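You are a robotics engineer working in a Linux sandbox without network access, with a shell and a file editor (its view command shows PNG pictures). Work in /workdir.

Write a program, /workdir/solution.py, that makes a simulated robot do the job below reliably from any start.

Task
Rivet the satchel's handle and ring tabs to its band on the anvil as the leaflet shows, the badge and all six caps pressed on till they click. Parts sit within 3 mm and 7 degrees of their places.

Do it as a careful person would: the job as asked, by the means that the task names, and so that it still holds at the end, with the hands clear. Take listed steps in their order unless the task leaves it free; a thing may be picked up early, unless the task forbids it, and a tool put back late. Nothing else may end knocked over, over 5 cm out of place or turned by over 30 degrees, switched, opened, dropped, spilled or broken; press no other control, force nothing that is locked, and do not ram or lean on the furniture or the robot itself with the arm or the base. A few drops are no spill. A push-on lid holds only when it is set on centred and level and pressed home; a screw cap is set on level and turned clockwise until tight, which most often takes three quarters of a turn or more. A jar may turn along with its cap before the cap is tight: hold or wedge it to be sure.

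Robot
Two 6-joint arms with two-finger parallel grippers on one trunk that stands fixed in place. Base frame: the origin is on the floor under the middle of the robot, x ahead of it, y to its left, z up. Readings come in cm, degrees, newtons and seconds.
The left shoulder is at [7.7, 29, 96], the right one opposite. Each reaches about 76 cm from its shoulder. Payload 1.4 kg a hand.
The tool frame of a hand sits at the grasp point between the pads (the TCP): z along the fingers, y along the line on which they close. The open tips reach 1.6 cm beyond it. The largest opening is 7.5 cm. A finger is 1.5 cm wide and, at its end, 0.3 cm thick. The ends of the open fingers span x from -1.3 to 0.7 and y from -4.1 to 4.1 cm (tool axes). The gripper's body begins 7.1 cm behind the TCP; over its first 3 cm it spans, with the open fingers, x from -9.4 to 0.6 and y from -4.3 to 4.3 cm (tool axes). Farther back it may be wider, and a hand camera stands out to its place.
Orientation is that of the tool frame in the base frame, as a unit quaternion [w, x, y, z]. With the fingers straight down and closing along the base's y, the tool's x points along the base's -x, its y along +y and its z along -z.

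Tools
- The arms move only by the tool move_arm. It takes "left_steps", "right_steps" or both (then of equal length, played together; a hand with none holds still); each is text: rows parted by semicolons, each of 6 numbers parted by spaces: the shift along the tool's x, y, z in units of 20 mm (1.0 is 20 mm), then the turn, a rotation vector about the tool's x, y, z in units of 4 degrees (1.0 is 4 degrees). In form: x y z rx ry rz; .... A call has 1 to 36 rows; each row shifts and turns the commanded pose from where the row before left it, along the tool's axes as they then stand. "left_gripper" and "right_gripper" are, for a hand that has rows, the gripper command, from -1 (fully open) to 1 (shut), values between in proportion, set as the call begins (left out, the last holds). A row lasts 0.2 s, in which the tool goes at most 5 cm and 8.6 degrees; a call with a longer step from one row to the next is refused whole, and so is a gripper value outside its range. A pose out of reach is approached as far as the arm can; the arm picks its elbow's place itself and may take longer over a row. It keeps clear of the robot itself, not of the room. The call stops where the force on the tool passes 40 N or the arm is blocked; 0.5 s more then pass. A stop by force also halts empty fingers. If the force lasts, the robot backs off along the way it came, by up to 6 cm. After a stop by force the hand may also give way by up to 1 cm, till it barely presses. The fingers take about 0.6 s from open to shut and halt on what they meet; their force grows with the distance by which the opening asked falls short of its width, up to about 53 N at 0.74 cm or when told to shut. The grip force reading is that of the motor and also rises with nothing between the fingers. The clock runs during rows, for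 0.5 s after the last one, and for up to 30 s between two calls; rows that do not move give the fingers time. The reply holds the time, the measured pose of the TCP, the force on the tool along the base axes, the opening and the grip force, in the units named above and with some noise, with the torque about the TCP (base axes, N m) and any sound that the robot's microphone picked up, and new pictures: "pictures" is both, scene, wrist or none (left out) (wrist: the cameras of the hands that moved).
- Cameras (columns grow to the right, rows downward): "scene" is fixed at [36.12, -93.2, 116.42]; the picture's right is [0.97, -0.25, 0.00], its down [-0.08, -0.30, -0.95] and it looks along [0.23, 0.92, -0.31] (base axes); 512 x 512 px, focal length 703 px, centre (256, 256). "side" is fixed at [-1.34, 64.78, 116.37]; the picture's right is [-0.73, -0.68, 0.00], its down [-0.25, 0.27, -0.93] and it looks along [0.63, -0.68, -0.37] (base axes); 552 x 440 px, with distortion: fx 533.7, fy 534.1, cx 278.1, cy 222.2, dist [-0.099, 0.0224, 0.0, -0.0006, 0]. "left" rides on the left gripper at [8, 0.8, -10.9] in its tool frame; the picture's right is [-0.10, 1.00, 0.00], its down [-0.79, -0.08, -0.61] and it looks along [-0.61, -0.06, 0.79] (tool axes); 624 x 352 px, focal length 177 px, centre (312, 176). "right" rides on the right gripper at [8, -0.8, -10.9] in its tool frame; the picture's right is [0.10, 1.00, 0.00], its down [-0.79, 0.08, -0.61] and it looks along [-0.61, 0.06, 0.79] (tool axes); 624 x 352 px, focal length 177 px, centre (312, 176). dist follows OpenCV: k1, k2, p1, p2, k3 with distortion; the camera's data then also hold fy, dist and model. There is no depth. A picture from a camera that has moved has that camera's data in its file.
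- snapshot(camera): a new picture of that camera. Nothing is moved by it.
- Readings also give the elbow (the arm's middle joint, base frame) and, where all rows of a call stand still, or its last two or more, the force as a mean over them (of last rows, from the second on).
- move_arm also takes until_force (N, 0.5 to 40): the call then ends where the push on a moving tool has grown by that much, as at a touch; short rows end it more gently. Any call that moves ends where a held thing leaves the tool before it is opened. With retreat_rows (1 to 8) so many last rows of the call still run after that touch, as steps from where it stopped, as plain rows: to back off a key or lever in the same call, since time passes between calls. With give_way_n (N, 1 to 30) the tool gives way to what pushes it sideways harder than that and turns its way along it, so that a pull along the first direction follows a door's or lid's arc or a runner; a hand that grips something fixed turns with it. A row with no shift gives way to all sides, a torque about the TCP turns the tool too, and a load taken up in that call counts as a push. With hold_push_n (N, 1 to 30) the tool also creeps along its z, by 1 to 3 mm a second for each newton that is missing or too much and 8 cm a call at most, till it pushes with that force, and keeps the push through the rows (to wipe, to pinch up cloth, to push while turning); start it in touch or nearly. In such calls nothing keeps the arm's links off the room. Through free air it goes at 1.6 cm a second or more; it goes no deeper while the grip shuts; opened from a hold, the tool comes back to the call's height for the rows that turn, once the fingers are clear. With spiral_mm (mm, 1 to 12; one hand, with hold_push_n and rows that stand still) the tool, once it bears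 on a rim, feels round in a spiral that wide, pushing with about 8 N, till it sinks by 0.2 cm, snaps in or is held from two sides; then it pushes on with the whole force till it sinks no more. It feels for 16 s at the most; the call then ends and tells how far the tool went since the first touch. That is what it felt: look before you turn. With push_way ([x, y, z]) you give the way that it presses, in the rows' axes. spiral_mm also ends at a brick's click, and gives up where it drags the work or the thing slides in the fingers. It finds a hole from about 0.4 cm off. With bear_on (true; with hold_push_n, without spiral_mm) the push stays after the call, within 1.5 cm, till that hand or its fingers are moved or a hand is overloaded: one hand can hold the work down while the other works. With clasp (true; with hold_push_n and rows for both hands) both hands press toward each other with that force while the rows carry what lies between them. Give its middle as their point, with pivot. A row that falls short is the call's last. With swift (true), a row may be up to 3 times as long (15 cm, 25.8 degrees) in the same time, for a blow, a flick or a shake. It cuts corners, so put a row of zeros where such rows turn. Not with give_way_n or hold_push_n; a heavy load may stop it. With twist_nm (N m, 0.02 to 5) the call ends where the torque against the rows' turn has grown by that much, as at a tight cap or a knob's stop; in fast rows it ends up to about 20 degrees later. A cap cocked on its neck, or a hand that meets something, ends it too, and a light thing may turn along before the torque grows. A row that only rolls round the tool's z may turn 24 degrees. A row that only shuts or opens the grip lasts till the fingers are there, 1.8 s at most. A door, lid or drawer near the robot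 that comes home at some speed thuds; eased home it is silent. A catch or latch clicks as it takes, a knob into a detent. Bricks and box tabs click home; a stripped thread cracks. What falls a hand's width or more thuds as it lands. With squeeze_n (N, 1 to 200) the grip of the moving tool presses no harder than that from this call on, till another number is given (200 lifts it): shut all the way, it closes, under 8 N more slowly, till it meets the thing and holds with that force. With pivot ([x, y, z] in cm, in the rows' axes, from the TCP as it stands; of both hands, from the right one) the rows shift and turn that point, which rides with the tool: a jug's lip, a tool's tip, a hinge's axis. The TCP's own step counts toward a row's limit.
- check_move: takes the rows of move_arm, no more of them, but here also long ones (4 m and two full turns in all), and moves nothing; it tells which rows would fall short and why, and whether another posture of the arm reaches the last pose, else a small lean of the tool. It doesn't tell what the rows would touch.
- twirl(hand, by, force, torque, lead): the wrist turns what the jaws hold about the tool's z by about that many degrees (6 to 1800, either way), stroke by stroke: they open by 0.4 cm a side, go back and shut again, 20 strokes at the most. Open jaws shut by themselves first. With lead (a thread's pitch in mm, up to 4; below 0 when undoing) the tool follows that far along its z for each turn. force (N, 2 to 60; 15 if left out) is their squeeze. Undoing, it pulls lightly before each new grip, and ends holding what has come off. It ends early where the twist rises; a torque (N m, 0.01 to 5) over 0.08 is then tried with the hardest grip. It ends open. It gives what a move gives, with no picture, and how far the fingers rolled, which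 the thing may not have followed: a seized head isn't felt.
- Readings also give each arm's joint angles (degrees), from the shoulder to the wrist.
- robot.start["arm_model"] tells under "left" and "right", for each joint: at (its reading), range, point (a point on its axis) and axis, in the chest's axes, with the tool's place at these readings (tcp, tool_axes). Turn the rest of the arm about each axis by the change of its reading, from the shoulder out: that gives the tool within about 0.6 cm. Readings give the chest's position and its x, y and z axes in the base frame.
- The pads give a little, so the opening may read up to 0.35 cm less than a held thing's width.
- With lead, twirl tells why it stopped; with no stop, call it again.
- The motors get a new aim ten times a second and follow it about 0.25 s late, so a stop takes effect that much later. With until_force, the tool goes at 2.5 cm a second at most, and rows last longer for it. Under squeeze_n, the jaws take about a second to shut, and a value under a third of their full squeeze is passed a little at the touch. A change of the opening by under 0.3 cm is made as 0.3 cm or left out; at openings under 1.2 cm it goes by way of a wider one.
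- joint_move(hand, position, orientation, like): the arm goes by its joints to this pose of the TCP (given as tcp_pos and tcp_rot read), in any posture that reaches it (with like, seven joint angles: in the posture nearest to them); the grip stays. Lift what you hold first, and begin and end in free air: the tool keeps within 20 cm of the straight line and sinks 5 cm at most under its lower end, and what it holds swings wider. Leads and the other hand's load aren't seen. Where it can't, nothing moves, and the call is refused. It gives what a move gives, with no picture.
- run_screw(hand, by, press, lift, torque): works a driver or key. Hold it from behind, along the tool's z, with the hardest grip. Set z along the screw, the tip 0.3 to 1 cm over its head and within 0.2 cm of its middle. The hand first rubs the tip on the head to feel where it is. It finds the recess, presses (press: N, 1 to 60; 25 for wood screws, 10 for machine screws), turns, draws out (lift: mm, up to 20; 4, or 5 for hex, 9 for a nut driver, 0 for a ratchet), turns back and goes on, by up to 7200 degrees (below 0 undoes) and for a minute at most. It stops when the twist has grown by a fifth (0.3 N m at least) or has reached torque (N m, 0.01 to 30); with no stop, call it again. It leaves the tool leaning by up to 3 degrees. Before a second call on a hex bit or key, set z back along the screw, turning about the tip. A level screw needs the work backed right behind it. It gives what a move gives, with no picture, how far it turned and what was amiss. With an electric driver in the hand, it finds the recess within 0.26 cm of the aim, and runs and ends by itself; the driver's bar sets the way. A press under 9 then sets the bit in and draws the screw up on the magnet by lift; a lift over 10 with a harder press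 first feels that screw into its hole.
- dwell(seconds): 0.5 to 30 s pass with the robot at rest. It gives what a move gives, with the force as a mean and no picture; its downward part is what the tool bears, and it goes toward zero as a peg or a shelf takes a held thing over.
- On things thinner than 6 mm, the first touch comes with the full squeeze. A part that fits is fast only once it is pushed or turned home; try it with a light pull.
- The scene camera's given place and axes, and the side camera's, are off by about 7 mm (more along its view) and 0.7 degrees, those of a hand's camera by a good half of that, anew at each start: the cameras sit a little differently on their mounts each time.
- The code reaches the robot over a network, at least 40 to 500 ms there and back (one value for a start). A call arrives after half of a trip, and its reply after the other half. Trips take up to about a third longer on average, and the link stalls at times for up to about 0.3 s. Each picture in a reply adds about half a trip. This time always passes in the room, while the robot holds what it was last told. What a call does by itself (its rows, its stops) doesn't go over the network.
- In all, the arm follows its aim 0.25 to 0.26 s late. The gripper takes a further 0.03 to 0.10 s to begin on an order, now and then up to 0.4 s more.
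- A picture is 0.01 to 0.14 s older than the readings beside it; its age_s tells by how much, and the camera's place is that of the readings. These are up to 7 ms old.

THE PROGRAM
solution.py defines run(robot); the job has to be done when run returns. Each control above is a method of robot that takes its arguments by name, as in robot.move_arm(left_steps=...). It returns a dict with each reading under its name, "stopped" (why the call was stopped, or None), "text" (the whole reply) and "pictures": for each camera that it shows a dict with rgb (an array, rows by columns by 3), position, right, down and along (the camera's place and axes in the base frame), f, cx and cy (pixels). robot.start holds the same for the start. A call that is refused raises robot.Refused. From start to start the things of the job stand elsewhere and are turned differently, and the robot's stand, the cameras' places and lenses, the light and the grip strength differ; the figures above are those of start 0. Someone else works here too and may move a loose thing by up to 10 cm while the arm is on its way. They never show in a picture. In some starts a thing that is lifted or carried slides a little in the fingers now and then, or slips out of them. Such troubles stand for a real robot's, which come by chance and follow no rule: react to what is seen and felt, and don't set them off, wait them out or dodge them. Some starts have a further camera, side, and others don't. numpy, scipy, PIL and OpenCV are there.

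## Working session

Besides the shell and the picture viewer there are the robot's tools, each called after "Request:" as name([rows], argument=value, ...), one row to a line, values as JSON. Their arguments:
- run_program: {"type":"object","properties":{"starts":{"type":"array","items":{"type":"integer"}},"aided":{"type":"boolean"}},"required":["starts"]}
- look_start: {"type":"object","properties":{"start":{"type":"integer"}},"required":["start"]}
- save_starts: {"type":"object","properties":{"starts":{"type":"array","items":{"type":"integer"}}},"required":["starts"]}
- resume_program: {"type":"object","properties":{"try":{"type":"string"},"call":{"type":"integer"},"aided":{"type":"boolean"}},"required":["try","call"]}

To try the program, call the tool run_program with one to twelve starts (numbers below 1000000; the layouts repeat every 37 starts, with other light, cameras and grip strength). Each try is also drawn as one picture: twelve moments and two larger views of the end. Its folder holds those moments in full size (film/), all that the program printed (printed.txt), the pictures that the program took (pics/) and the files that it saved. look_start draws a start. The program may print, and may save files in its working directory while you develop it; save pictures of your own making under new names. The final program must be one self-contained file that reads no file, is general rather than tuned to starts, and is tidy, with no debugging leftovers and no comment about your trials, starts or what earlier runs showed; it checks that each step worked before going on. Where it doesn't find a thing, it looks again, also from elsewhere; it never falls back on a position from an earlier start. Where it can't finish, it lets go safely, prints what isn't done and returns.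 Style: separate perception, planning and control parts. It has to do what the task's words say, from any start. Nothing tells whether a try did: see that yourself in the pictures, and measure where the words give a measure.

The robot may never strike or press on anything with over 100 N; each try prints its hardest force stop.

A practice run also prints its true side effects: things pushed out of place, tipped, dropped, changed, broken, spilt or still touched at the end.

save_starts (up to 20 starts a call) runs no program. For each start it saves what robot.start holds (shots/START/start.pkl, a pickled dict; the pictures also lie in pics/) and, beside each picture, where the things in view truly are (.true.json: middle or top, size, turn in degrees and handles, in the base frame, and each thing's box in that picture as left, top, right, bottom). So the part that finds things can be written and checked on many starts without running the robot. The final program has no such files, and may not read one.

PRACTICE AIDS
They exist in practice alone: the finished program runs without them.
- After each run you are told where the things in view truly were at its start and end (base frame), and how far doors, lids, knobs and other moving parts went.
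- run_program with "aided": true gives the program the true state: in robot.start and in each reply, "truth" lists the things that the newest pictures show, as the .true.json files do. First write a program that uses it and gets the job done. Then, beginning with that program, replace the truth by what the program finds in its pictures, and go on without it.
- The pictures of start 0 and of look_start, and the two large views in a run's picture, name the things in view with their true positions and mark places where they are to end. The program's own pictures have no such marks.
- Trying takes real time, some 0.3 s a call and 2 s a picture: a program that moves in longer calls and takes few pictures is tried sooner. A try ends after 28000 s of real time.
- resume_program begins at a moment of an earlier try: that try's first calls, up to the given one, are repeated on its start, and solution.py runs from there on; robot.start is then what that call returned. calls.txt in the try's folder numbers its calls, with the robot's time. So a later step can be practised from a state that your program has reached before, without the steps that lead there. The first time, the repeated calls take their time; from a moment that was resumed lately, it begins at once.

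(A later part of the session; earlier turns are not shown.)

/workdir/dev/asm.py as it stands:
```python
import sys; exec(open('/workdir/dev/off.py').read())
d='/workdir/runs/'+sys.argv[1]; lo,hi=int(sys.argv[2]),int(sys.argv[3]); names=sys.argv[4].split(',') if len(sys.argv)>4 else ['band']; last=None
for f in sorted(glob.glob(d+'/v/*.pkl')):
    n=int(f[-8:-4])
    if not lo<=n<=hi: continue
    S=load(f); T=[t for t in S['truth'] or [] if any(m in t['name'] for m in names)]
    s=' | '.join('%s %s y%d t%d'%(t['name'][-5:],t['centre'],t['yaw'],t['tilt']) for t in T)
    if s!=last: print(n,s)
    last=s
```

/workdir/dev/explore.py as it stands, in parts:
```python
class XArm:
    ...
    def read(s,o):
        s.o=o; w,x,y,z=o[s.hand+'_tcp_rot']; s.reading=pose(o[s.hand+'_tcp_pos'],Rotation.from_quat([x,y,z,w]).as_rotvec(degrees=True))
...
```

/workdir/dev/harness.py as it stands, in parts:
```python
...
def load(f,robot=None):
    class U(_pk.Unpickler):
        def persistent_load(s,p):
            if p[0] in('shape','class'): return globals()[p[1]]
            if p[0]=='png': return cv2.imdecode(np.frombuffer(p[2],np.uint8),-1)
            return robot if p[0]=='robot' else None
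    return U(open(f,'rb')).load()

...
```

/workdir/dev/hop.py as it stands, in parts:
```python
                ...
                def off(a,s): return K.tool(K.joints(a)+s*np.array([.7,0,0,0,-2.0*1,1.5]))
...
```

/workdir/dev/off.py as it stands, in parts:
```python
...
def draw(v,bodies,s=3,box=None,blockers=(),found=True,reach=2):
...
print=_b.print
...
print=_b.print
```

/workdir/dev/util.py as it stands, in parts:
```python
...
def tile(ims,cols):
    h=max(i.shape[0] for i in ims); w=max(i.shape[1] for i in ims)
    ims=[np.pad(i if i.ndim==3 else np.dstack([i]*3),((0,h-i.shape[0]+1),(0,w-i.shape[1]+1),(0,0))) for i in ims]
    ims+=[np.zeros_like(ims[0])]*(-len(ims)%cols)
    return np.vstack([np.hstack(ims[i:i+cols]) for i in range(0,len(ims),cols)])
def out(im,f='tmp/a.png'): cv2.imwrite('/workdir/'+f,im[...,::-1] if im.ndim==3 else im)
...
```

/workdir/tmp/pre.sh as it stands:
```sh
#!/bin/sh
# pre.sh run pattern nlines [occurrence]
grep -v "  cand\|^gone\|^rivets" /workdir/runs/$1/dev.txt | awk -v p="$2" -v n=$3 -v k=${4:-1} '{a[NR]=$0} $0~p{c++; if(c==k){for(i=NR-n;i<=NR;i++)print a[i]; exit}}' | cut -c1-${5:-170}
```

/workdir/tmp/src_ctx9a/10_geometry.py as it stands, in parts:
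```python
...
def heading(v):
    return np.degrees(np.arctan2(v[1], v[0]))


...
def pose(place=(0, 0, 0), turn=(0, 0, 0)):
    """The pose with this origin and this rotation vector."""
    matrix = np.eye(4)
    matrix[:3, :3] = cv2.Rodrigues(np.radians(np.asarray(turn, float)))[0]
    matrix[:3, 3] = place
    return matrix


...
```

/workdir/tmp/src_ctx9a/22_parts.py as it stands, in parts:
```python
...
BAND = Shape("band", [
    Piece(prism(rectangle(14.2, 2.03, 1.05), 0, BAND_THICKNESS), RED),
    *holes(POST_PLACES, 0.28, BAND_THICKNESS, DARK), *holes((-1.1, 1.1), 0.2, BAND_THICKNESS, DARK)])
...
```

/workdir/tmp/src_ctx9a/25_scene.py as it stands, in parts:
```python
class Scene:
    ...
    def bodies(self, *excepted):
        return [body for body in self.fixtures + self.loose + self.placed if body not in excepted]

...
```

```bash
cd /workdir && awk '/PLAN badge/{c++} c==1' runs/042_start4/dev.txt | grep -v "in hand" | cut -c1-150 | head -90
```

```text
PLAN badge at 0.0 cm from  badge [ 39.8 -11.   75.4]->[47.3 -6.1 77.2] right cost 2.6 tilt 15->15 az 98->90 at [0.3 0.  0.3]
 seen q 1.00 [-0.06  0.07  0.   -0.   -0.   -0.11] [1.0] None
 at grasp q 1.00 err [ 0.04 -0.08  0.01 -0.11 -0.19 -0.2 ] [-0.04  0.15  0.53]
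 shut w 1.68 of 1.76 []
   dab [ 0.01 -0.01 -0.11] seen [ 0.02 -0.08 -0.07 -0.29  0.27 -0.17] h 77.34 [0.  0.  3.1]
   levelled [ 0.   -0.07  0.06] None
   dab [ 0.25  0.01 -0.02] seen [ 0.23 -0.04  0.   -0.23 -0.31 -0.08] h 77.40 [0.2 0.  3.9]
  MAP 0 True -0.015 -0.254 -0.1 -0.024 0.00 [47.25 -6.28]
   dab [ 0.02  0.06 -0.13] seen [ 0.06 -0.04 -0.13 -0.04 -0.45  0.06] h 77.29 [ 0.9 -0.   3. ]
  MAP 1 True -0.019 0.035 0.1 -0.135 -0.13 [47.34 -6.34]
   dab [-0.06  0.17 -0.11] seen [-0.01  0.04 -0.14 -0.32 -0.02  0.2 ] h 77.31 [-0.8 -0.2  2.3]
  MAP 2 True -0.009 0.039 0.2 -0.114 -0.14 [47.37 -6.32]
   dab [-0.1   0.01  0.02] seen [-0.04 -0.14  0.   -0.24 -0.4  -0.04] h 77.42 [0.6 0.5 4.6]
  MAP 3 True 0.309 0.130 -0.0 0.001 0.00 [47.46 -6.14]
   dab [ 0.03 -0.1  -0.03] seen [ 0.08 -0.18 -0.   -0.33 -0.3  -0.2 ] h 77.37 [0.1 0.5 4.5]
  MAP 4 True 0.175 -0.134 2.8 -0.051 -0.00 [47.48 -6.14]
   dab [0.13 0.02 0.02] seen [ 0.1  -0.03  0.   -0.24 -0.34  0.24] h 77.40 [-0.4 -0.4  3.1]
  MAP 5 True 0.058 -0.213 0.2 -0.019 0.00 [47.46 -6.18]
   dab [-0.09  0.01 -0.11] seen [-0.05 -0.06 -0.11  0.   -0.29  0.2 ] h 77.27 [-0.1  0.1  3.8]
  MAP 6 True 0.002 0.039 0.2 -0.150 -0.11 [47.43 -6.35]
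   dab [-0.02  0.13 -0.06] seen [-0.    0.06 -0.12 -0.15 -0.27  0.08] h 77.32 [0.3 0.1 2.6]
  MAP 7 True -0.004 0.046 0.1 -0.107 -0.12 [47.38 -6.37]
   dab [-0.05  0.22 -0.1 ] seen [-0.02  0.09 -0.12 -0.09  0.02  0.18] h 77.30 [-1.  -0.3  3. ]
  MAP 8 True 0.006 0.000 0.2 -0.124 -0.12 [47.44 -6.35]
   dab [-0.05  0.01  0.  ] seen [-0.   -0.17  0.05 -0.17 -0.16 -0.17] h 77.41 [0.3 0.1 4.1]
  MAP 9 True 0.064 0.162 -0.2 -0.015 0.05 [47.75 -6.31]
   dab [0.04 0.09 0.01] seen [ 0.09 -0.05  0.03 -0.03 -0.58 -0.04] h 77.38 [-0.4 -0.2  3.8]
  MAP 10 True 0.008 -0.150 3.0 -0.038 0.03 [47.76 -6.34]
   dab [ 0.05 -0.13  0.04] seen [ 0.05 -0.21  0.04 -0.2  -0.29 -0.16] h 77.39 [-1.4 -0.9  3.6]
  MAP 11 True 0.126 0.051 -0.2 -0.028 0.04 [47.75 -6.27]
   dab [-0.16  0.05  0.04] seen [-0.11 -0.08  0.04 -0.26 -0.02 -0.07] h 77.38 [1.2 0.2 4.1]
  MAP 12 True 0.201 0.099 -0.1 -0.038 0.04 [47.75 -6.27]
   dab [ 0.01 -0.02  0.05] seen [ 0.03 -0.11  0.04 -0.22 -0.24 -0.09] h 77.38 [-1.  -0.4  3.2]
  MAP 13 True 0.077 -0.120 -0.1 -0.041 0.04 [47.75 -6.27]
   dab [-0.05  0.05  0.03] seen [-0.06 -0.03  0.03 -0.18 -0.03  0.  ] h 77.37 [0.6 0.7 4.3]
  MAP 14 True 0.180 -0.073 0.0 -0.052 0.03 [47.76 -6.28]
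   dab [-0.08 -0.02  0.04] seen [-0.03 -0.12  0.03 -0.12 -0.14  0.07] h 77.38 [ 0.3 -0.3  4. ]
  MAP 15 True 0.264 0.040 0.1 -0.047 0.03 [47.76 -6.28]
   dab [ 0.17 -0.1   0.03] seen [ 0.18 -0.16  0.04  0.04 -0.47 -0.09] h 77.37 [ 0.3 -0.1  3.9]
  MAP 16 True -0.045 -0.236 -3.1 -0.054 0.04 [47.75 -6.35]
   dab [ 0.02 -0.19  0.04] seen [ 0.02 -0.25  0.03 -0.22 -0.22 -0.22] h 77.37 [0.8 0.2 4.6]
  MAP 17 True 0.157 0.061 -0.2 -0.049 0.03 [47.76 -6.34]
   dab [ 0.07 -0.03  0.04] seen [ 0.1  -0.11  0.03 -0.21 -0.43 -0.26] h 77.36 [0.6 0.2 4.5]
  MAP 18 True 0.107 -0.083 2.7 -0.060 0.03 [47.77 -6.34]
   dab [ 0.08 -0.08  0.04] seen [ 0.14 -0.21  0.02 -0.15 -0.48 -0.31] h 77.37 [-0.7 -0.2  4.4]
  MAP 19 True 0.154 -0.023 2.7 -0.056 0.02 [47.76 -6.3 ]
   dab [-0.09  0.    0.02] seen [-0.09 -0.09  0.03 -0.14  0.07  0.08] h 77.35 [-0.7 -0.5  3.8]
   dab [0.1  0.01 0.03] seen [ 0.15 -0.07  0.03 -0.12 -0.54  0.03] h 77.37 [-0.2  0.   2.7]
   dab [-0.01  0.06  0.03] seen [ 0.01  0.01  0.02 -0.18 -0.22 -0.06] h 77.36 [-0.3 -0.6  3.3]
   dab [-0.1   0.05  0.02] seen [-0.02 -0.06  0.03 -0.13 -0.24 -0.03] h 77.36 [-2.  -1.4  3. ]
   dab [-0.08  0.05  0.01] seen [-0.02 -0.07  0.02 -0.1  -0.34  0.03] h 77.35 [-0.9 -0.3  3. ]
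   dab [-0.02  0.14  0.03] seen [ 0.05 -0.01  0.03 -0.17 -0.25 -0.  ] h 77.35 [-0.  -0.4  4.1]
   dab [ 0.04 -0.04  0.01] seen [ 0.09 -0.17  0.02 -0.12 -0.43 -0.13] h 77.34 [0.4 0.1 4.7]
   dab [-0.07  0.03  0.02] seen [-0.02 -0.07  0.02 -0.31 -0.09 -0.08] h 77.34 [-0.8 -0.2  3.5]
   dab [-0.13 -0.07 -0.03] seen [-0.09 -0.16  0.02 -0.01  0.27  0.04] h 77.36 [0.3 0.8 3.9]
   levelled [-0.  0. -0.] None
   dab [0.17 0.01 0.01] seen [ 0.2  -0.05  0.02  0.3  -0.21 -0.11] h 77.39 [-0.2 -0.1  2.3]
   dab [ 0.03 -0.14  0.02] seen [ 0.09 -0.25  0.02  0.19 -0.12  0.01] h 77.39 [-1.3 -0.6  2.2]
   dab [ 0.04  0.05 -0.01] seen [ 0.06 -0.02  0.01  0.22 -0.1  -0.25] h 77.35 [-1.2 -0.6  2.7]
   dab [ 0.08 -0.12  0.  ] seen [ 0.09 -0.18  0.01  0.16 -0.05 -0.26] h 77.35 [0.5 0.1 4.4]
   dab [-0.06 -0.02  0.01] seen [-0.05 -0.08  0.01  0.25 -0.   -0.19] h 77.36 [-0.6 -0.2  3.7]
   dab [-0.06  0.    0.04] seen [-0.04 -0.09  0.01  0.13 -0.02 -0.15] h 77.37 [0.9 0.6 3.9]
   dab [ 0.11 -0.08  0.01] seen [ 0.13 -0.17  0.01  0.23 -0.07 -0.17] h 77.35 [-0.4 -0.7  2.1]
   dab [-0.07  0.08  0.01] seen [-0.06 -0.02  0.    0.15  0.07 -0.14] h 77.35 [0.6 0.  3.5]
   dab [ 0.03 -0.1  -0.04] seen [ 0.1  -0.15 -0.01 -0.04 -0.    0.1 ] h 77.36 [0.4 0.1 4.6]
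   levelled [ 0.   -0.01  0.01] None
   dab [ 0.   -0.05 -0.  ] seen [ 0.06 -0.13  0.    0.05  0.09 -0.24] h 77.38 [-0.1 -0.2  4.1]
   dab [0.03 0.01 0.02] seen [ 0.07 -0.09  0.01 -0.04  0.01 -0.24] h 77.38 [0.5 0.2 3.5]
   dab [-0.08  0.21 -0.01] seen [-0.03  0.1   0.    0.09 -0.08  0.3 ] h 77.36 [-1.5 -0.5  2.7]
   dab [0.02 0.02 0.03] seen [ 0.07 -0.09  0.01  0.03  0.01 -0.09] h 77.38 [-0.6 -0.7  2.2]
   dab [-0.04  0.16  0.03] seen [-0.02  0.08  0.    0.07 -0.03  0.01] h 77.38 [-0.   0.1  2.4]
   dab [-0.06  0.11  0.  ] seen [-0.05  0.02  0.    0.15  0.02  0.06] h 77.36 [-0.3 -0.7  3.3]
   dab [ 0.08 -0.03  0.01] seen [ 0.11 -0.12  0.    0.2  -0.12  0.04] h 77.35 [-0.3 -0.2  3.2]
   dab [-0.07  0.17 -0.  ] seen [-0.06  0.07 -0.    0.03  0.2   0.2 ] h 77.35 [-1.  -0.1  2.5]
   dab [-0.1  -0.16 -0.03] seen [-0.05 -0.25  0.   -0.12  0.25 -0.28] h 77.36 [-1.  -0.2  3. ]
   levelled [ 0.   -0.01  0.01] None
   dab [ 0.19 -0.13  0.  ] seen [ 0.22 -0.21  0.01  0.03 -0.03 -0.33] h 77.38 [-1.4 -0.8  2.6]
   dab [ 0.16 -0.09  0.03] seen [ 0.16 -0.13  0.01  0.12 -0.2  -0.24] h 77.39 [1.3 0.5 3.9]
   dab [ 0.03  0.04 -0.01] seen [ 0.05 -0.    0.   -0.07 -0.08  0.04] h 77.35 [-0.4  0.1  2.9]
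   dab [ 0.04 -0.06  0.04] seen [ 0.09 -0.12  0.01  0.03 -0.58  0.14] h 77.38 [-1.4 -0.4  3.2]
   dab [-0.21  0.27  0.04] seen [-0.19  0.18  0.02  0.23 -0.07  0.29] h 77.38 [-1.   0.   2.4]
   dab [-0.08  0.06  0.03] seen [-0.04 -0.04  0.01 -0.01 -0.12 -0.01] h 77.36 [0.3 0.2 3.5]
   dab [ 0.09 -0.02  0.02] seen [ 0.12 -0.08  0.01  0.1  -0.17 -0.01] h 77.36 [0.8 0.5 4.5]
   dab [-0.11  0.16  0.02] seen [-0.07  0.07  0.    0.15 -0.09 -0.03] h 77.35 [-0.7 -0.1  2.5]
TROUBLE the badge does not go into its place call 556
```

```bash
cd /workdir && python3 dev/asm.py 042_start4 470 530 band,strip | cut -c1-200; cat dev/hop.py
```

```text
471 strip [47.4, -5.9, 76.7] y-90 t0 |  band [47.4, -6.1, 76.9] y-90 t0
491 strip [47.5, -6.1, 76.7] y-90 t0 |  band [47.5, -6.1, 76.9] y-90 t0
493 strip [47.6, -6.0, 76.7] y-90 t0 |  band [47.6, -6.0, 76.9] y-90 t0
496 strip [47.6, -6.2, 76.7] y-90 t0 |  band [47.6, -6.2, 76.9] y-90 t0
497 strip [47.6, -6.2, 76.7] y-90 t0 |  band [47.5, -6.2, 76.9] y-90 t0
498 strip [47.6, -6.2, 76.7] y-90 t0 |  band [47.6, -6.2, 76.9] y-90 t0
499 strip [47.6, -6.2, 76.7] y-90 t0 |  band [47.4, -6.2, 76.9] y-90 t0
def run(robot):
    robot=Recorder(robot); H=Hands(robot); rng=np.random.default_rng(0)
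    for hand,place,yaw,tilt in (('right',(48,-6,83),40,20),('left',(44,10,83),30,10)):
        arm=H.use(H.arms[hand].eye); T=pointing(place,yaw,tilt); H.go(T,opening=0.4); K=arm.kinematics
        for mode in ('plain','swing','swing2','dither'):
            M=[];J=[]; t0=_time.time()
            for k in range(9):
                tg=shifted(T,np.r_[rng.uniform(-.12,.12,2),0])
                top,above,down=(arm.command(shifted(tg,h*Z)) for h in (1.65,.55,0))
                def off(a,s): return K.tool(K.joints(a)+s*np.array([.7,0,0,0,-2.0*1,1.5]))
                rise=shifted(arm.aim,max(top[2,3]-arm.aim[2,3],0)*Z); A=arm.line(arm.aim,rise,.8)
                if mode=='plain': A+=arm.line(rise,top,.5)
                elif mode=='swing': A+=[off(top,1)]*2+[off(top,.5),top]
                elif mode=='swing2': A+=[off(top,-1)]*2+[off(top,1)]*3+[off(top,.6),off(top,.3),off(top,.1),top]
                else: A+=[off(top,s) for s in (1,1,-.75,-.75,.55,.55,-.4,-.4,.3,.3,-.2,-.2,.12,.12,0)]
                A+=arm.line(top,above,.6)+arm.line(above,down,.2)
                arm.play(A)
                m=K.joints(read_tool(arm.reply,hand)); M.append(twist_between(down,K.tool(m))); J.append(m-K.joints(down))
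            M=np.array(M)[1:];J=np.array(J)[1:]
            print(hand,mode,'mean',M.mean(0),'sd',M.std(0),'J',J.mean(0),J.std(0),'real %.1f'%((_time.time()-t0)/9))
        j0=m
        for s in (1,2,4,8):
            arm.note(robot.dwell(seconds=s)); m=K.joints(read_tool(arm.reply,hand)); print('  dwell',s,m-K.joints(down),twist_between(down,K.tool(m))[:3])
```

```bash
cd /workdir && for s in 9 16 25; do echo == $s; awk '/PLAN badge/{c++} c>=1 && !/PLAN ring/ {print} /PLAN ring/{exit}' runs/042_start$s/dev.txt | grep -v "in hand" | awk '/MAP 19/{f=1} f' | cut -c1-170 | head -48; done
```

```text
== 9
  MAP 19 True 0.182 -0.142 2.9 -0.160 -0.12 [46.82  9.55]
   dab [-0.04  0.11 -0.06] seen [ 0.02  0.17 -0.12 -0.02 -0.09  0.21] h 77.33 [ 0.7 -0.4  3.7]
  DABS badge left 1
 RESULT badge at 0.0 cm from  q 0.99 [ 0.06  0.33  0.17  0.03 -0.8  -0.76] None call 473
PLAN badge at 0.0 cm from  badge [46.9  9.8 77.4]->[47.   9.3 77.2] left cost 3.6 tilt 5->5 az -90->-90 at [0.3 0.  0.1]
 seen q 1.00 [-0.02  0.03 -0.    0.   -0.    0.3 ] [1.0] None
 at grasp q 1.00 err [ 0.06 -0.01  0.02 -0.04 -0.03  0.01] [-0.75  0.49 -0.07]
 shut w 1.68 of 1.76 []
   dab [-0.14 -0.17 -0.07] seen [-0.03 -0.16 -0.05 -0.13 -0.12 -0.1 ] h 77.44 [-0.2  0.2  2.5]
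   levelled [0.   0.03 0.03] None
   dab [ 0.06 -0.17  0.  ] seen [ 0.12 -0.18 -0.03 -0.06 -0.28 -0.09] h 77.47 [ 1.4 -0.7  3.1]
  MAP 0 True -0.201 0.126 -0.1 0.004 -0.03 [46.83  9.56]
   dab [-0.02 -0.01 -0.09] seen [ 0.03 -0.02 -0.14 -0.15 -0.07 -0.22] h 77.37 [-0.4 -0.1  2.2]
  MAP 1 True -0.014 0.014 -0.2 -0.095 -0.14 [46.84  9.56]
   dab [ 0.03 -0.08 -0.15] seen [ 0.12 -0.03 -0.17 -0.2   0.01 -0.04] h 77.31 [ 0.2 -0.3  2.3]
  MAP 2 True 0.000 -0.001 -0.0 -0.157 -0.17 [46.96  9.53]
   dab [ 0.04 -0.06 -0.06] seen [ 0.13 -0.04 -0.05 -0.37 -0.47 -0.09] h 77.41 [-0.8  0.5  2. ]
  MAP 3 True -0.067 0.270 -0.1 -0.058 -0.05 [46.83  9.55]
   dab [-0.09 -0.02 -0.15] seen [-0.04 -0.05 -0.2  -0.24 -0.08 -0.18] h 77.31 [-0.4  0.   2. ]
  MAP 4 True -0.007 0.010 2.8 -0.159 -0.20 [46.85  9.53]
   dab [ 0.14  0.01 -0.03] seen [ 0.21  0.08 -0.06 -0.28 -0.25  0.13] h 77.42 [0.5 0.  3.5]
  MAP 5 True -0.011 0.338 0.1 -0.049 -0.06 [46.82  9.55]
   dab [ 0.07  0.18 -0.16] seen [ 0.07  0.12 -0.2  -0.3  -0.2   0.11] h 77.28 [ 1.3 -0.6  2.8]
  MAP 6 True -0.001 -0.007 0.1 -0.187 -0.20 [46.88  9.56]
   dab [ 0.03  0.09 -0.15] seen [ 0.05  0.09 -0.19 -0.13 -0.02  0.07] h 77.28 [ 1.  -0.7  2.4]
  MAP 7 True 0.004 -0.004 0.1 -0.185 -0.19 [46.84  9.57]
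   dab [-0.04  0.04 -0.12] seen [ 0.    0.04 -0.19 -0.1  -0.02 -0.09] h 77.32 [-0.9  0.6  1.4]
  MAP 8 True -0.007 -0.023 -0.1 -0.145 -0.19 [46.94  9.55]
   dab [-0.12 -0.16 -0.06] seen [-0.01 -0.12 -0.07 -0.12 -0.09 -0.1 ] h 77.40 [-0.6 -0.1  2.7]
  MAP 9 True 0.022 0.263 -0.1 -0.066 -0.07 [46.83  9.56]
   dab [-0.04 -0.07 -0.14] seen [ 0.06 -0.   -0.2  -0.27 -0.01 -0.13] h 77.30 [ 0.5 -0.3  2.1]
  MAP 10 True 0.013 0.014 2.9 -0.170 -0.20 [46.94  9.55]
   dab [ 0.05  0.   -0.03] seen [ 0.14  0.02 -0.06 -0.16 -0.3  -0.06] h 77.41 [ 0.3 -0.5  3. ]
  MAP 11 True 0.176 0.077 -0.1 -0.054 -0.06 [46.89  9.55]
   dab [ 0.15  0.17 -0.05] seen [ 0.24  0.2  -0.06 -0.2  -0.35  0.03] h 77.39 [1.  0.1 3. ]
  MAP 12 True 0.067 0.254 0.0 -0.077 -0.06 [46.89  9.56]
   dab [ 0.    0.05 -0.02] seen [ 0.06  0.1  -0.06 -0.12 -0.24  0.05] h 77.40 [ 0.5 -0.4  3.2]
  MAP 13 True 0.155 0.151 0.0 -0.065 -0.06 [46.89  9.54]
   dab [ 0.14  0.13 -0.02] seen [ 0.18  0.13 -0.07 -0.12 -0.25  0.  ] h 77.41 [0.4 0.1 3. ]
  MAP 14 True -0.021 0.328 0.0 -0.058 -0.07 [46.88  9.54]
   dab [-0.02  0.13 -0.14] seen [ 0.05  0.13 -0.18 -0.15  0.01  0.18] h 77.28 [ 0.7 -0.6  3.3]
  MAP 15 True -0.017 -0.032 0.2 -0.186 -0.18 [46.95  9.55]
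   dab [-0.12 -0.11 -0.16] seen [-0.06 -0.09 -0.17 -0.25  0.05 -0.11] h 77.26 [-1.2  0.2  1.9]
  MAP 16 True 0.003 -0.007 -3.1 -0.204 -0.17 [46.94  9.57]
   dab [-0.04 -0.14 -0.16] seen [ 0.02 -0.11 -0.18 -0.2   0.02 -0.28] h 77.26 [-0.3 -0.1  2. ]
  MAP 17 True 0.003 -0.012 -0.3 -0.205 -0.18 [46.89  9.57]
   dab [-0.05 -0.12 -0.16] seen [ 0.04 -0.04 -0.19 -0.11 -0.06 -0.16] h 77.26 [ 0.  -0.2  1.7]
  MAP 18 True 0.009 0.002 2.8 -0.209 -0.19 [46.93  9.53]
== 16
  MAP 19 True 0.028 -0.014 2.8 -0.164 -0.16 [36.69  3.81]
   dab [ 0.01  0.18 -0.01] seen [-0.11  0.27 -0.02 -0.1   0.15  0.6 ] h 77.43 [ 0.2 -0.8  4.4]
   dab [0.03 0.06 0.01] seen [-0.05  0.2  -0.03 -0.05 -0.03  0.13] h 77.45 [ 0.3 -0.4  4.5]
   dab [ 0.09  0.01 -0.16] seen [ 0.01  0.1  -0.13 -0.19 -0.18 -0.15] h 77.28 [-0.   0.2  2.5]
  DABS badge left 3
 RESULT badge at 0.0 cm from  q 0.88 [-0.1  -0.1   0.1  -0.45 -1.52 -0.47] None call 475
PUSH badge [36.7  4.  77.2]->[36.7  4.  77.2] right cost 0.0 tilt 0->0 az -45->-45 at [-0.1 -0.1  0.6] r 46
   on top [0.07 0.07 0.06] [0.74 0.16 5.32] 0.36
    HEARD heard: snap call 483
   press 20 [-0.05  0.02 -0.1 ] [ 0.28 -0.2   2.18] ['heard: snap']
  SNAP badge True 20
STEP DONE the badge at 0.0 cm from the anvil's middle call 484 real 2515
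== 25
  MAP 19 True 0.029 0.043 2.9 -0.159 -0.11 [57.2  -3.42]
   dab [ 0.09 -0.13  0.05] seen [ 0.09 -0.2   0.03  0.47 -0.64 -0.15] h 77.35 [-0.1 -0.5  4.3]
   dab [-0.   -0.09 -0.04] seen [-0.03 -0.09 -0.1   0.54 -0.51 -0.03] h 77.24 [-0.5 -0.3  2.4]
  DABS badge right 2
 RESULT badge at 0.0 cm from  q 0.86 [ 0.09  0.01  0.02 -1.91 -2.12  1.1 ] None call 659
PUSH badge [57.4 -3.3 77.2]->[57.4 -3.3 77.2] right cost 10.8 tilt 28->28 az 30->30 at [ 0.5 -0.1  0.8] r 58
   on top [-0.02  0.15  0.07] [-1.69 -1.03  3.8 ] 0.34
   press 20 [-0.03 -0.06  0.06] [-0.06  0.34  2.46] []
    HEARD heard: snap call 668
   press 25 [-0.11 -0.06 -0.06] [-2.03 -1.3   1.88] ['heard: snap']
  SNAP badge True 25
STEP DONE the badge at 0.0 cm from the anvil's middle call 669 real 4883
RELAY ring tab [64.2 -9.3 74. ]->[40.5 -3.1 74. ] right cost 7.3 tilt 40->40 az -7->90 at [1.6 0.1 1.8] tilt 0 -> 0
 seen q 0.96 [-0.15 -0.01 -0.01  0.    0.   -0.73] [0.96] T [64.2, -8.9, 75.5] y-98 t0
 at grasp q 0.93 err [-0.02 -0.03 -0.   -0.04  0.15 -0.25] [-1.24 -0.24  0.35]
 shut w 0.30 of 0.34 []
```

```bash
cd /workdir && cat > tmp/b1.py <<'E'
exec(open('/workdir/dev/off.py').read())
ims=[]
for n in (496,498,499,505,515):
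    S=load('/workdir/runs/042_start4/v/%04d.pkl'%n); v=S['v']; sc=S['sc']
    band=[b for b in sc.placed if b.shape is BAND][0]
    print(n,band.place,heading(band.pose[:3,0]),'slack',v.slack,'anvil',sc.anvil.place,[ (b.shape.name,b.place) for b in sc.placed if b.shape is not BAND][-3:])
    print('   ',[(t['name'],t['centre'],t['tilt']) for t in S['truth'] if 'post' in t['name'] or 'anvil' in t['name']])
    if n in(496,505): ims.append(draw(v,[band,S['held']],s=2,blockers=sc.bodies()))
out(tile(ims,1))
E
python3 tmp/b1.py
```

```text
496 [47.43 -6.35 76.75] -90.29960666650497 slack [-0.11  0.07 -0.05 -0.12  0.24 -0.16] anvil [47.34 -6.09 74.  ] [('post', array([47.43,  3.53, 76.4 ])), ('post', array([ 47.31, -18.52,  76.4 ])), ('strip', array([47.65, -6.52, 76.6 ]))]
    [('rivet post', [47.6, 6.0, 77.2], 0), ('rivet post', [47.6, 3.5, 77.2], 0), ('rivet post', [47.5, 1.4, 77.2], 0), ('rivet post', [47.5, -18.2, 77.2], 0), ('rivet post', [47.5, -15.7, 77.2], 0), ('rivet post', [47.5, -13.6, 77.2], 0)]
498 [47.44 -6.35 76.75] -90.26370762047037 slack [-0.15  0.08 -0.03 -0.11  0.22 -0.14] anvil [47.34 -6.09 74.  ] [('post', array([47.41,  3.51, 76.4 ])), ('post', array([ 47.31, -18.52,  76.4 ])), ('strip', array([47.65, -6.52, 76.6 ]))]
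    [('rivet post', [47.6, 6.0, 77.2], 0), ('rivet post', [47.6, 3.5, 77.2], 0), ('rivet post', [47.6, 1.4, 77.2], 0), ('rivet post', [47.5, -18.2, 77.2], 0), ('rivet post', [47.6, -15.7, 77.2], 0), ('rivet post', [47.5, -13.6, 77.2], 0)]
499 [47.75 -6.31 76.75] -90.0158215180708 slack [-0.22  0.03 -0.07 -0.09  0.27 -0.13] anvil [47.34 -6.09 74.  ] [('post', array([47.34,  3.5 , 76.4 ])), ('post', array([ 47.31, -18.52,  76.4 ])), ('strip', array([47.65, -6.52, 76.6 ]))]
    [('rivet post', [47.5, 6.0, 77.2], 0), ('rivet post', [47.5, 3.5, 77.2], 0), ('rivet post', [47.5, 1.4, 77.2], 0), ('rivet post', [47.5, -18.2, 77.2], 0), ('rivet post', [47.5, -15.7, 77.2], 0), ('rivet post', [47.5, -13.6, 77.2], 0)]
505 [47.76 -6.28 76.75] -90.01353214482667 slack [-0.16  0.01 -0.05 -0.05  0.26 -0.14] anvil [47.34 -6.09 74.  ] [('post', array([47.33,  3.44, 76.4 ])), ('post', array([ 47.31, -18.52,  76.4 ])), ('strip', array([47.76, -6.49, 76.6 ]))]
    [('rivet post', [47.5, 6.0, 77.2], 0), ('rivet post', [47.5, 3.5, 77.2], 0), ('rivet post', [47.5, 1.4, 77.2], 0), ('rivet post', [47.5, -18.2, 77.2], 0), ('rivet post', [47.5, -15.7, 77.2], 0), ('rivet post', [47.5, -13.6, 77.2], 0)]
515 [47.76 -6.39 76.75] -90.01324431953662 slack [-0.15  0.03 -0.05 -0.07  0.25 -0.13] anvil [47.34 -6.09 74.  ] [('post', array([47.34,  3.27, 76.4 ])), ('post', array([ 47.31, -18.52,  76.4 ])), ('strip', array([47.79, -6.52, 76.6 ]))]
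    [('rivet post', [47.5, 6.0, 77.2], 0), ('rivet post', [47.5, 3.5, 77.2], 0), ('rivet post', [47.5, 1.4, 77.2], 0), ('rivet post', [47.5, -18.2, 77.2], 0), ('rivet post', [47.5, -15.7, 77.2], 0), ('rivet post', [47.5, -13.6, 77.2], 0)]
```

View /workdir/tmp/a.png

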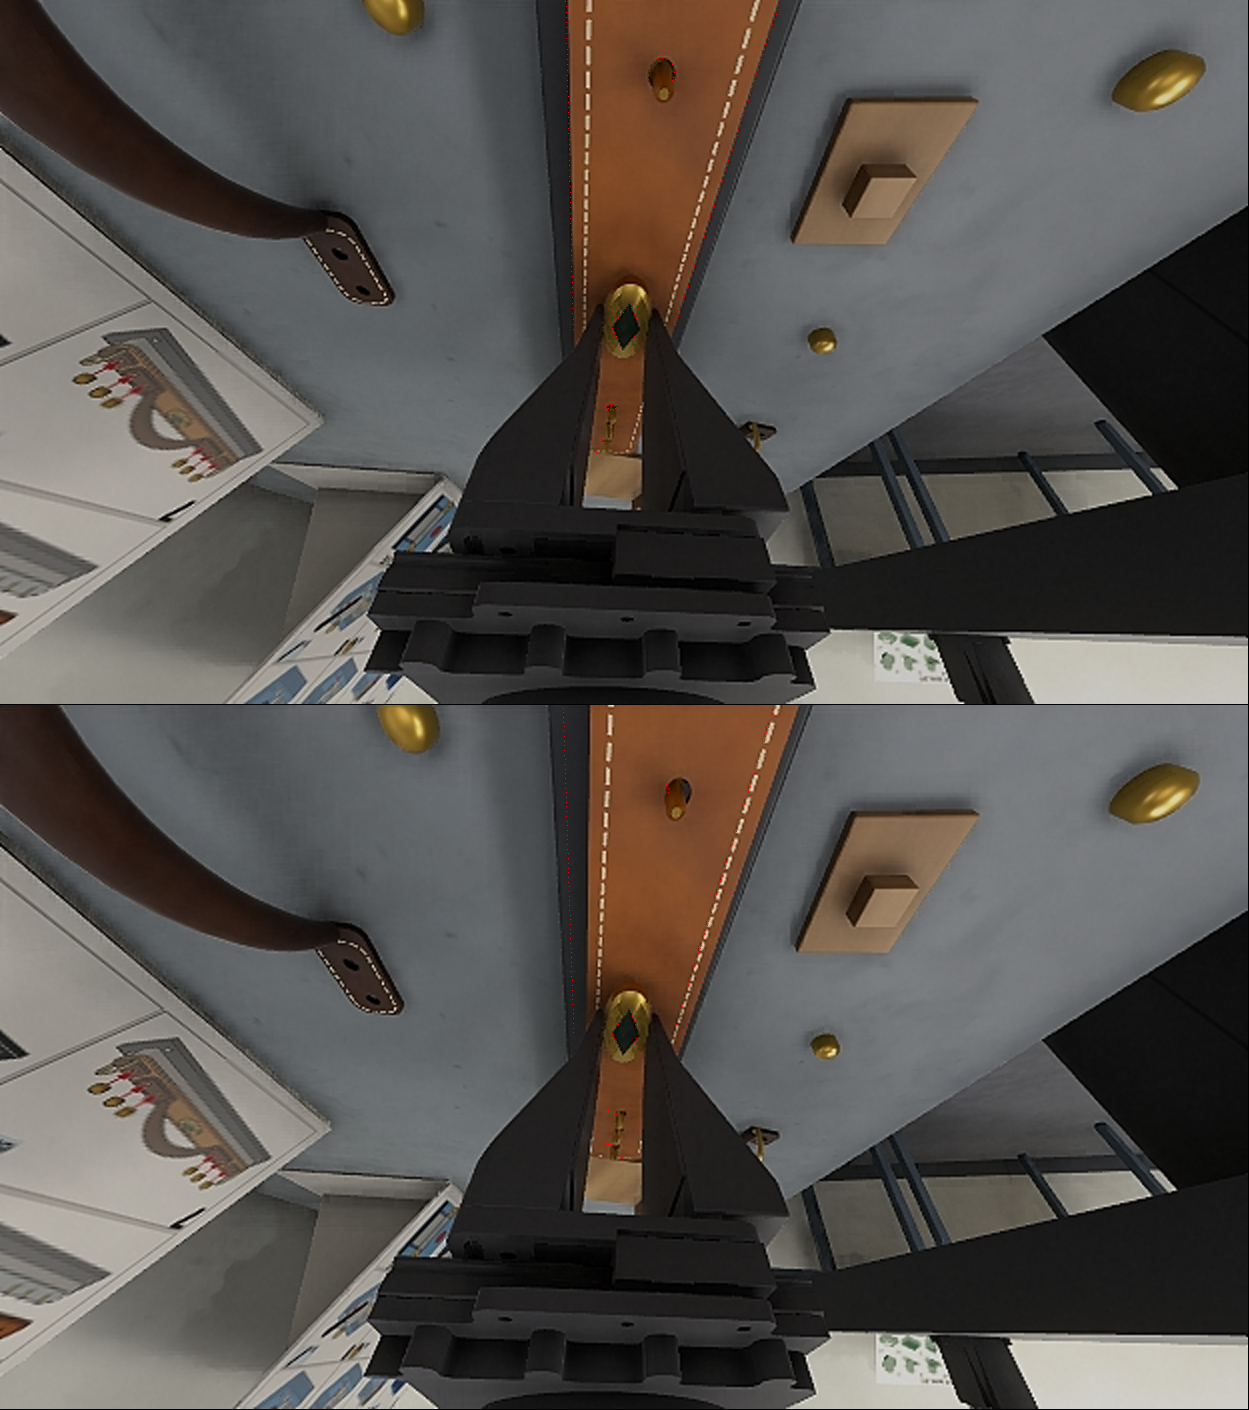

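```bash
cd /workdir && cat > tmp/kick.py <<'E'
import glob,sys,re
for d in sorted(sum([glob.glob('/workdir/runs/%s_start*'%r) for r in sys.argv[1:]],[])):
    T=open(d+'/log.txt').read().split('## ')[1:]
    for i,t in enumerate(T):
        if 'passed its lim' in t or 'blocked' in t:
            L=t.split('\n'); print(d[-11:],L[0][:70],'|',[l[:230] for l in L if 'stopped' in l or 'heard' in l or 'stops so' in l])
E
python3 tmp/kick.py 039 040 042
```

```text
/040_start0 402 move_arm {'pictures': 'wrist'}  | ['stops so far: 1, the hardest at 40 N', 'stopped in row 11 (right hand): the force on the tool passed its limit at 40 N (the readings are from after the stop); the commanded pose is now the measured one']
/040_start0 407 move_arm {'squeeze_n': 200}  | ['stops so far: 2, the hardest at 40 N', 'stopped in row 12 (right hand): the arm was blocked; the commanded pose is now the measured one']
/040_start0 444 move_arm {'squeeze_n': 200}  | ['stops so far: 3, the hardest at 40 N', 'stopped in row 12 (right hand): the arm was blocked (hand on something outside); the commanded pose is now the measured one']
/040_start0 573 move_arm {'squeeze_n': 200}  | ['stops so far: 4, the hardest at 40 N', 'stopped in row 11 (right hand): the arm was blocked (hand on something outside); the commanded pose is now the measured one']
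/040_start0 659 move_arm {'squeeze_n': 200}  | ['stops so far: 5, the hardest at 40 N', 'stopped in row 12 (right hand): the arm was blocked; the commanded pose is now the measured one']
/040_start0 676 move_arm {'squeeze_n': 200}  | ['stops so far: 6, the hardest at 40 N', 'stopped in row 12 (right hand): the arm was blocked; the commanded pose is now the measured one']
/040_start1 375 move_arm {}  | ['stops so far: 1, the hardest at 40 N', 'stopped in row 2 (left hand): the force on the tool passed its limit at 40 N (the readings are from after the stop); the commanded pose is now the measured one']
040_start13 354 move_arm {}  | ['stops so far: 1, the hardest at 40 N', 'stopped in row 14 (left hand): the force on the tool passed its limit at 40 N (the readings are from after the stop); the commanded pose is now the measured one']
040_start13 364 move_arm {'pictures': 'wrist'}  | ['stops so far: 2, the hardest at 40 N', 'stopped in row 10 (left hand): the force on the tool passed its limit at 40 N (the readings are from after the stop); the commanded pose is now the measured one']
040_start16 203 move_arm {'right_gripper': -0.33333333333333326, 'pictures': 'wris | ['stops so far: 1', "stopped in row 23 (right hand): the arm was blocked (arm near the robot's body); the commanded pose is now the measured one"]
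040_start16 294 move_arm {}  | ['stops so far: 2, the hardest at 40 N', 'stopped in row 3 (right hand): the force on the tool passed its limit at 40 N (the readings are from after the stop); the commanded pose is now the measured one']
/040_start4 339 move_arm {'squeeze_n': 200}  | ['stops so far: 1', 'stopped in row 11 (right hand): the arm was blocked; the commanded pose is now the measured one']
/040_start5 400 move_arm {}  | ['stops so far: 1, the hardest at 40 N', 'stopped in row 12 (left hand): the force on the tool passed its limit at 40 N (the readings are from after the stop); the commanded pose is now the measured one']
/040_start5 439 move_arm {}  | ['stops so far: 2, the hardest at 41 N', 'stopped in row 14 (left hand): the force on the tool passed its limit at 41 N (the readings are from after the stop); the commanded pose is now the measured one']
042_start16 421 move_arm {'pictures': 'wrist'}  | ['stops so far: 1, the hardest at 40 N', 'stopped in row 15 (left hand): the force on the tool passed its limit at 40 N (the readings are from after the stop); the commanded pose is now the measured one']
/042_start2 522 move_arm {'pictures': 'wrist'}  | ['stops so far: 1, the hardest at 40 N', 'stopped in row 2 (left hand): the force on the tool passed its limit at 40 N (the readings are from after the stop); the commanded pose is now the measured one']
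/042_start5 365 move_arm {'pictures': 'wrist'}  | ['stops so far: 1, the hardest at 44 N', 'stopped in row 20 (left hand): the force on the tool passed its limit at 44 N (the readings are from after the stop); the commanded pose is now the measured one']
```

```bash
cd /workdir && for s in 0 5 8; do echo == $s; tmp/pre.sh 042_start$s "strip does not go over" 60 1 175 | grep -v "in hand" | tail -22; done
```

```text
== 0
 RESULT post at -9.6 cm from  q 0.86 [ 0.05 -0.01 -0.03 -1.88 -2.03  0.  ] T [52.5, -10.6, 77.2] y-119 t0 call 769
 RESULT post at -7.5 cm from  q 0.85 [ 0.07  0.02 -0.02 -0.41 -1.4  -0.  ] T [52.6, -8.5, 77.2] y-49 t0 call 769
STEP DONE the post at -12.1 cm from the anvil's middle call 769 real 4661
PLAN strip at 0.0 cm from  strip [52.6 29.2 76. ]->[51.7 -1.7 76.6] left cost 1.9 tilt 35->35 az 9->-90 at [-0.7  0.  -0. ]
 seen q 0.94 [-0.12  0.06  0.05 -0.    0.    0.22] [0.94] T [53.3, 29.8, 76.1] y10 t0
 at grasp q 0.94 err [-0.1  -0.01 -0.07  0.01  0.15 -0.12] [-0.96 -0.16  0.7 ]
 shut w 2.72 of 2.78 []
   dab [ 0.17 -0.08  0.01] seen [ 0.2  -0.17  0.11 -0.28 -1.   -0.04] h 78.05 [-0.5  0.6  0.8]
    ends [ 0.19 -0.1   0.03  0.16 -0.1   0.11]
   dab [-0.05 -0.13  0.02] seen [-0.04 -0.22  0.1  -0.27 -0.12 -0.22] h 78.01 [0.2 0.  2.5]
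    ends [-0.04 -0.15  0.01 -0.15 -0.15  0.08]
   dab [ 0.04 -0.15  0.04] seen [ 0.13 -0.13  0.12 -0.33 -0.63  0.04] h 78.02 [-1.9  1.   1. ]
    ends [ 0.06 -0.18  0.02  0.09 -0.18  0.13]
   dab [-0.31  0.03 -0.7 ] seen [-0.24  0.06 -0.77  0.6  -0.01 -0.23] h 77.19 [ 0.3  0.1 -0.7]
    ends [-0.11  0.1  -0.64 -0.23  0.1  -0.9 ]
  DABS strip left 4
 RESULT strip at 0.0 cm from  q 0.67 [ 0.15 -0.14 -0.08 -0.32  0.08 -0.77] T [52.4, -1.1, 76.7] y-90 t0 call 800
RELAY strip [51.8 -1.8 76.5]->[52.5 29.3 76.1] left cost 4.5 tilt 35->35 az -91->10 at [-1.7  0.  -0. ] tilt 0 -> 0
 seen q 0.98 [-0.19  0.06  0.11  0.    0.    0.85] [0.98] T [52.4, -1.1, 76.7] y-90 t0
 at grasp q 0.97 err [-0.05 -0.12  0.05 -0.04 -0.22 -0.1 ] [-0.07  0.15  0.39]
 shut w 2.72 of 2.78 []
TROUBLE the strip does not go over the posts call 816
== 5
   dab [0.3  0.11 0.01] seen [ 0.25  0.07 -0.    0.32 -0.87 -0.16] h 76.68 [-1.3 -0.4  3.2]
   dab [-0.02 -0.06 -0.19] seen [ 0.01 -0.05 -0.07 -0.08  0.44 -0.29] h 76.52 [0.3 0.1 3.7]
  DABS post right 2
 RESULT post at -12.1 cm from q 0.75 [-0.03  0.03 -0.01  0.78  0.87 -0.  ] T [57.4, -8.1, 77.2] y53 t0 call 214
 RESULT post at -9.6 cm from  q 0.77 [-0.    0.08 -0.04 -0.41 -0.64  0.  ] T [57.4, -5.6, 77.2] y130 t0 call 214
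 RESULT post at -7.5 cm from  q 0.93 [ 0.05  0.09 -0.04 -0.42  0.06  0.  ] T [57.5, -3.6, 77.2] y13 t0 call 214
STEP DONE the post at -12.1 cm from the anvil's middle call 214 real 979
PLAN strip at 0.0 cm from  strip [58.9 30.  76. ]->[56.8  3.8 76.6] left cost 5.0 tilt 45->45 az -20->-90 at [-2.8  0.   0. ]
 seen q 0.96 [-0.02  0.05 -0.    0.    0.    0.16] [0.96] T [59.6, 30.1, 76.1] y-20 t0
 at grasp q 0.95 err [ 0.05  0.06  0.03  0.07 -0.1   0.07] [0.08 0.21 0.45]
 shut w 2.73 of 2.78 []
   dab [-0.02 -0.23 -0.  ] seen [ 0.02 -0.25  0.03 -0.1  -0.13 -0.17] h 78.04 [-1.7  0.4  1.5]
    ends [-0.01 -0.27  0.05 -0.02 -0.27  0.06]
   dab [-0.11  0.09 -1.11] seen [-0.05  0.13 -1.28  0.46  0.11 -0.23] h 76.83 [ 2.3 -0.6 -0.6]
    ends [-0.16  0.04 -1.07 -0.18  0.04 -1.3 ]
  DABS strip left 2
 RESULT strip at 0.0 cm from  q 0.76 [-0.29 -0.15  0.15 -0.57  3.52 -0.71] T [57.6, 4.0, 76.7] y-90 t0 call 240
RELAY strip [56.5  3.9 76.8]->[59.  30.1 76. ] left cost 5.8 tilt 51->50 az -91->-20 at [0.2 0.  0.1] tilt 4 -> 0
 seen q 0.59 [ 0.22  0.21 -0.01  0.   -0.    0.24] [0.59, 0.31, 0.27, 0.63] T [57.6, 4.0, 76.7] y-90 t0
 at grasp q 0.54 err [ 0.06  0.08 -0.05  0.11  0.16 -0.1 ] [ 0.99 -0.04  0.01]
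 shut w 2.73 of 2.78 []
TROUBLE the strip does not go over the posts call 258
== 8
 at grasp q 0.95 err [-0.03  0.06  0.01 -0.1   0.22 -0.13] [-0.28  0.41  0.59]
 shut w 2.76 of 2.78 []
   dab [ 0.2  -0.14  0.15] seen [ 0.13 -0.18  0.16  0.11 -0.74  0.08] h 78.11 [ 0.6 -0.6  4.5]
    ends [ 0.18 -0.17  0.17  0.22 -0.17  0.14]
   dab [-0.01 -0.1   0.01] seen [-0.05 -0.11 -0.02 -0.92 -0.94 -0.02] h 77.96 [-0.   0.6  1.6]
    ends [-0.02 -0.07 -0.24 -0.03 -0.07  0.21]
   dab [0.09 0.03 0.13] seen [ 0.03  0.01  0.16  0.18 -0.79 -0.05] h 78.10 [-0.  -0.4  3.9]
    ends [ 0.11 -0.03  0.18  0.09 -0.03  0.14]
   dab [ 0.01 -0.07  0.18] seen [-0.04 -0.08  0.16  0.17 -0.83 -0.03] h 78.12 [ 0.4 -0.1  3.9]
    ends [ 0.06 -0.01  0.21  0.06 -0.01  0.17]
   dab [-0.02 -0.01 -0.05] seen [-0.06  0.01 -0.11 -1.38 -0.87 -0.17] h 77.85 [-0.4  0.3  1.8]
    ends [-0.03 -0.03 -0.41 -0.1  -0.02  0.19]
   dab [-0.16  0.09 -0.65] seen [-0.24  0.06 -0.67 -0.56  0.1  -0.12] h 77.31 [-0.9  0.3 -0.4]
    ends [-0.07  0.02 -0.76  0.02  0.02 -0.52]
  DABS strip left 6
 RESULT strip at 0.0 cm from  q 0.82 [ 0.01 -0.05 -0.01 -0.09  2.72  0.1 ] T [42.4, 13.9, 76.7] y-90 t0 call 879
 POSTS [0.92 0.92 0.94 0.2  0.59 0.74]
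RELAY strip [41.6 14.5 76.6]->[39.9 43.2 76.1] left cost 3.0 tilt 5->5 az -89->18 at [ 0.3  0.  -0.4] tilt 0 -> 0
 seen q 0.94 [-0.06  0.03  0.07 -0.    0.   -0.49] [0.94] T [42.4, 13.9, 76.7] y-90 t0
 at grasp q 0.97 err [-0.07 -0.02 -0.06  0.03  0.11 -0.06] [-0.29  0.08  0.12]
 shut w 2.76 of 2.78 []
TROUBLE the strip does not go over the posts call 899
```

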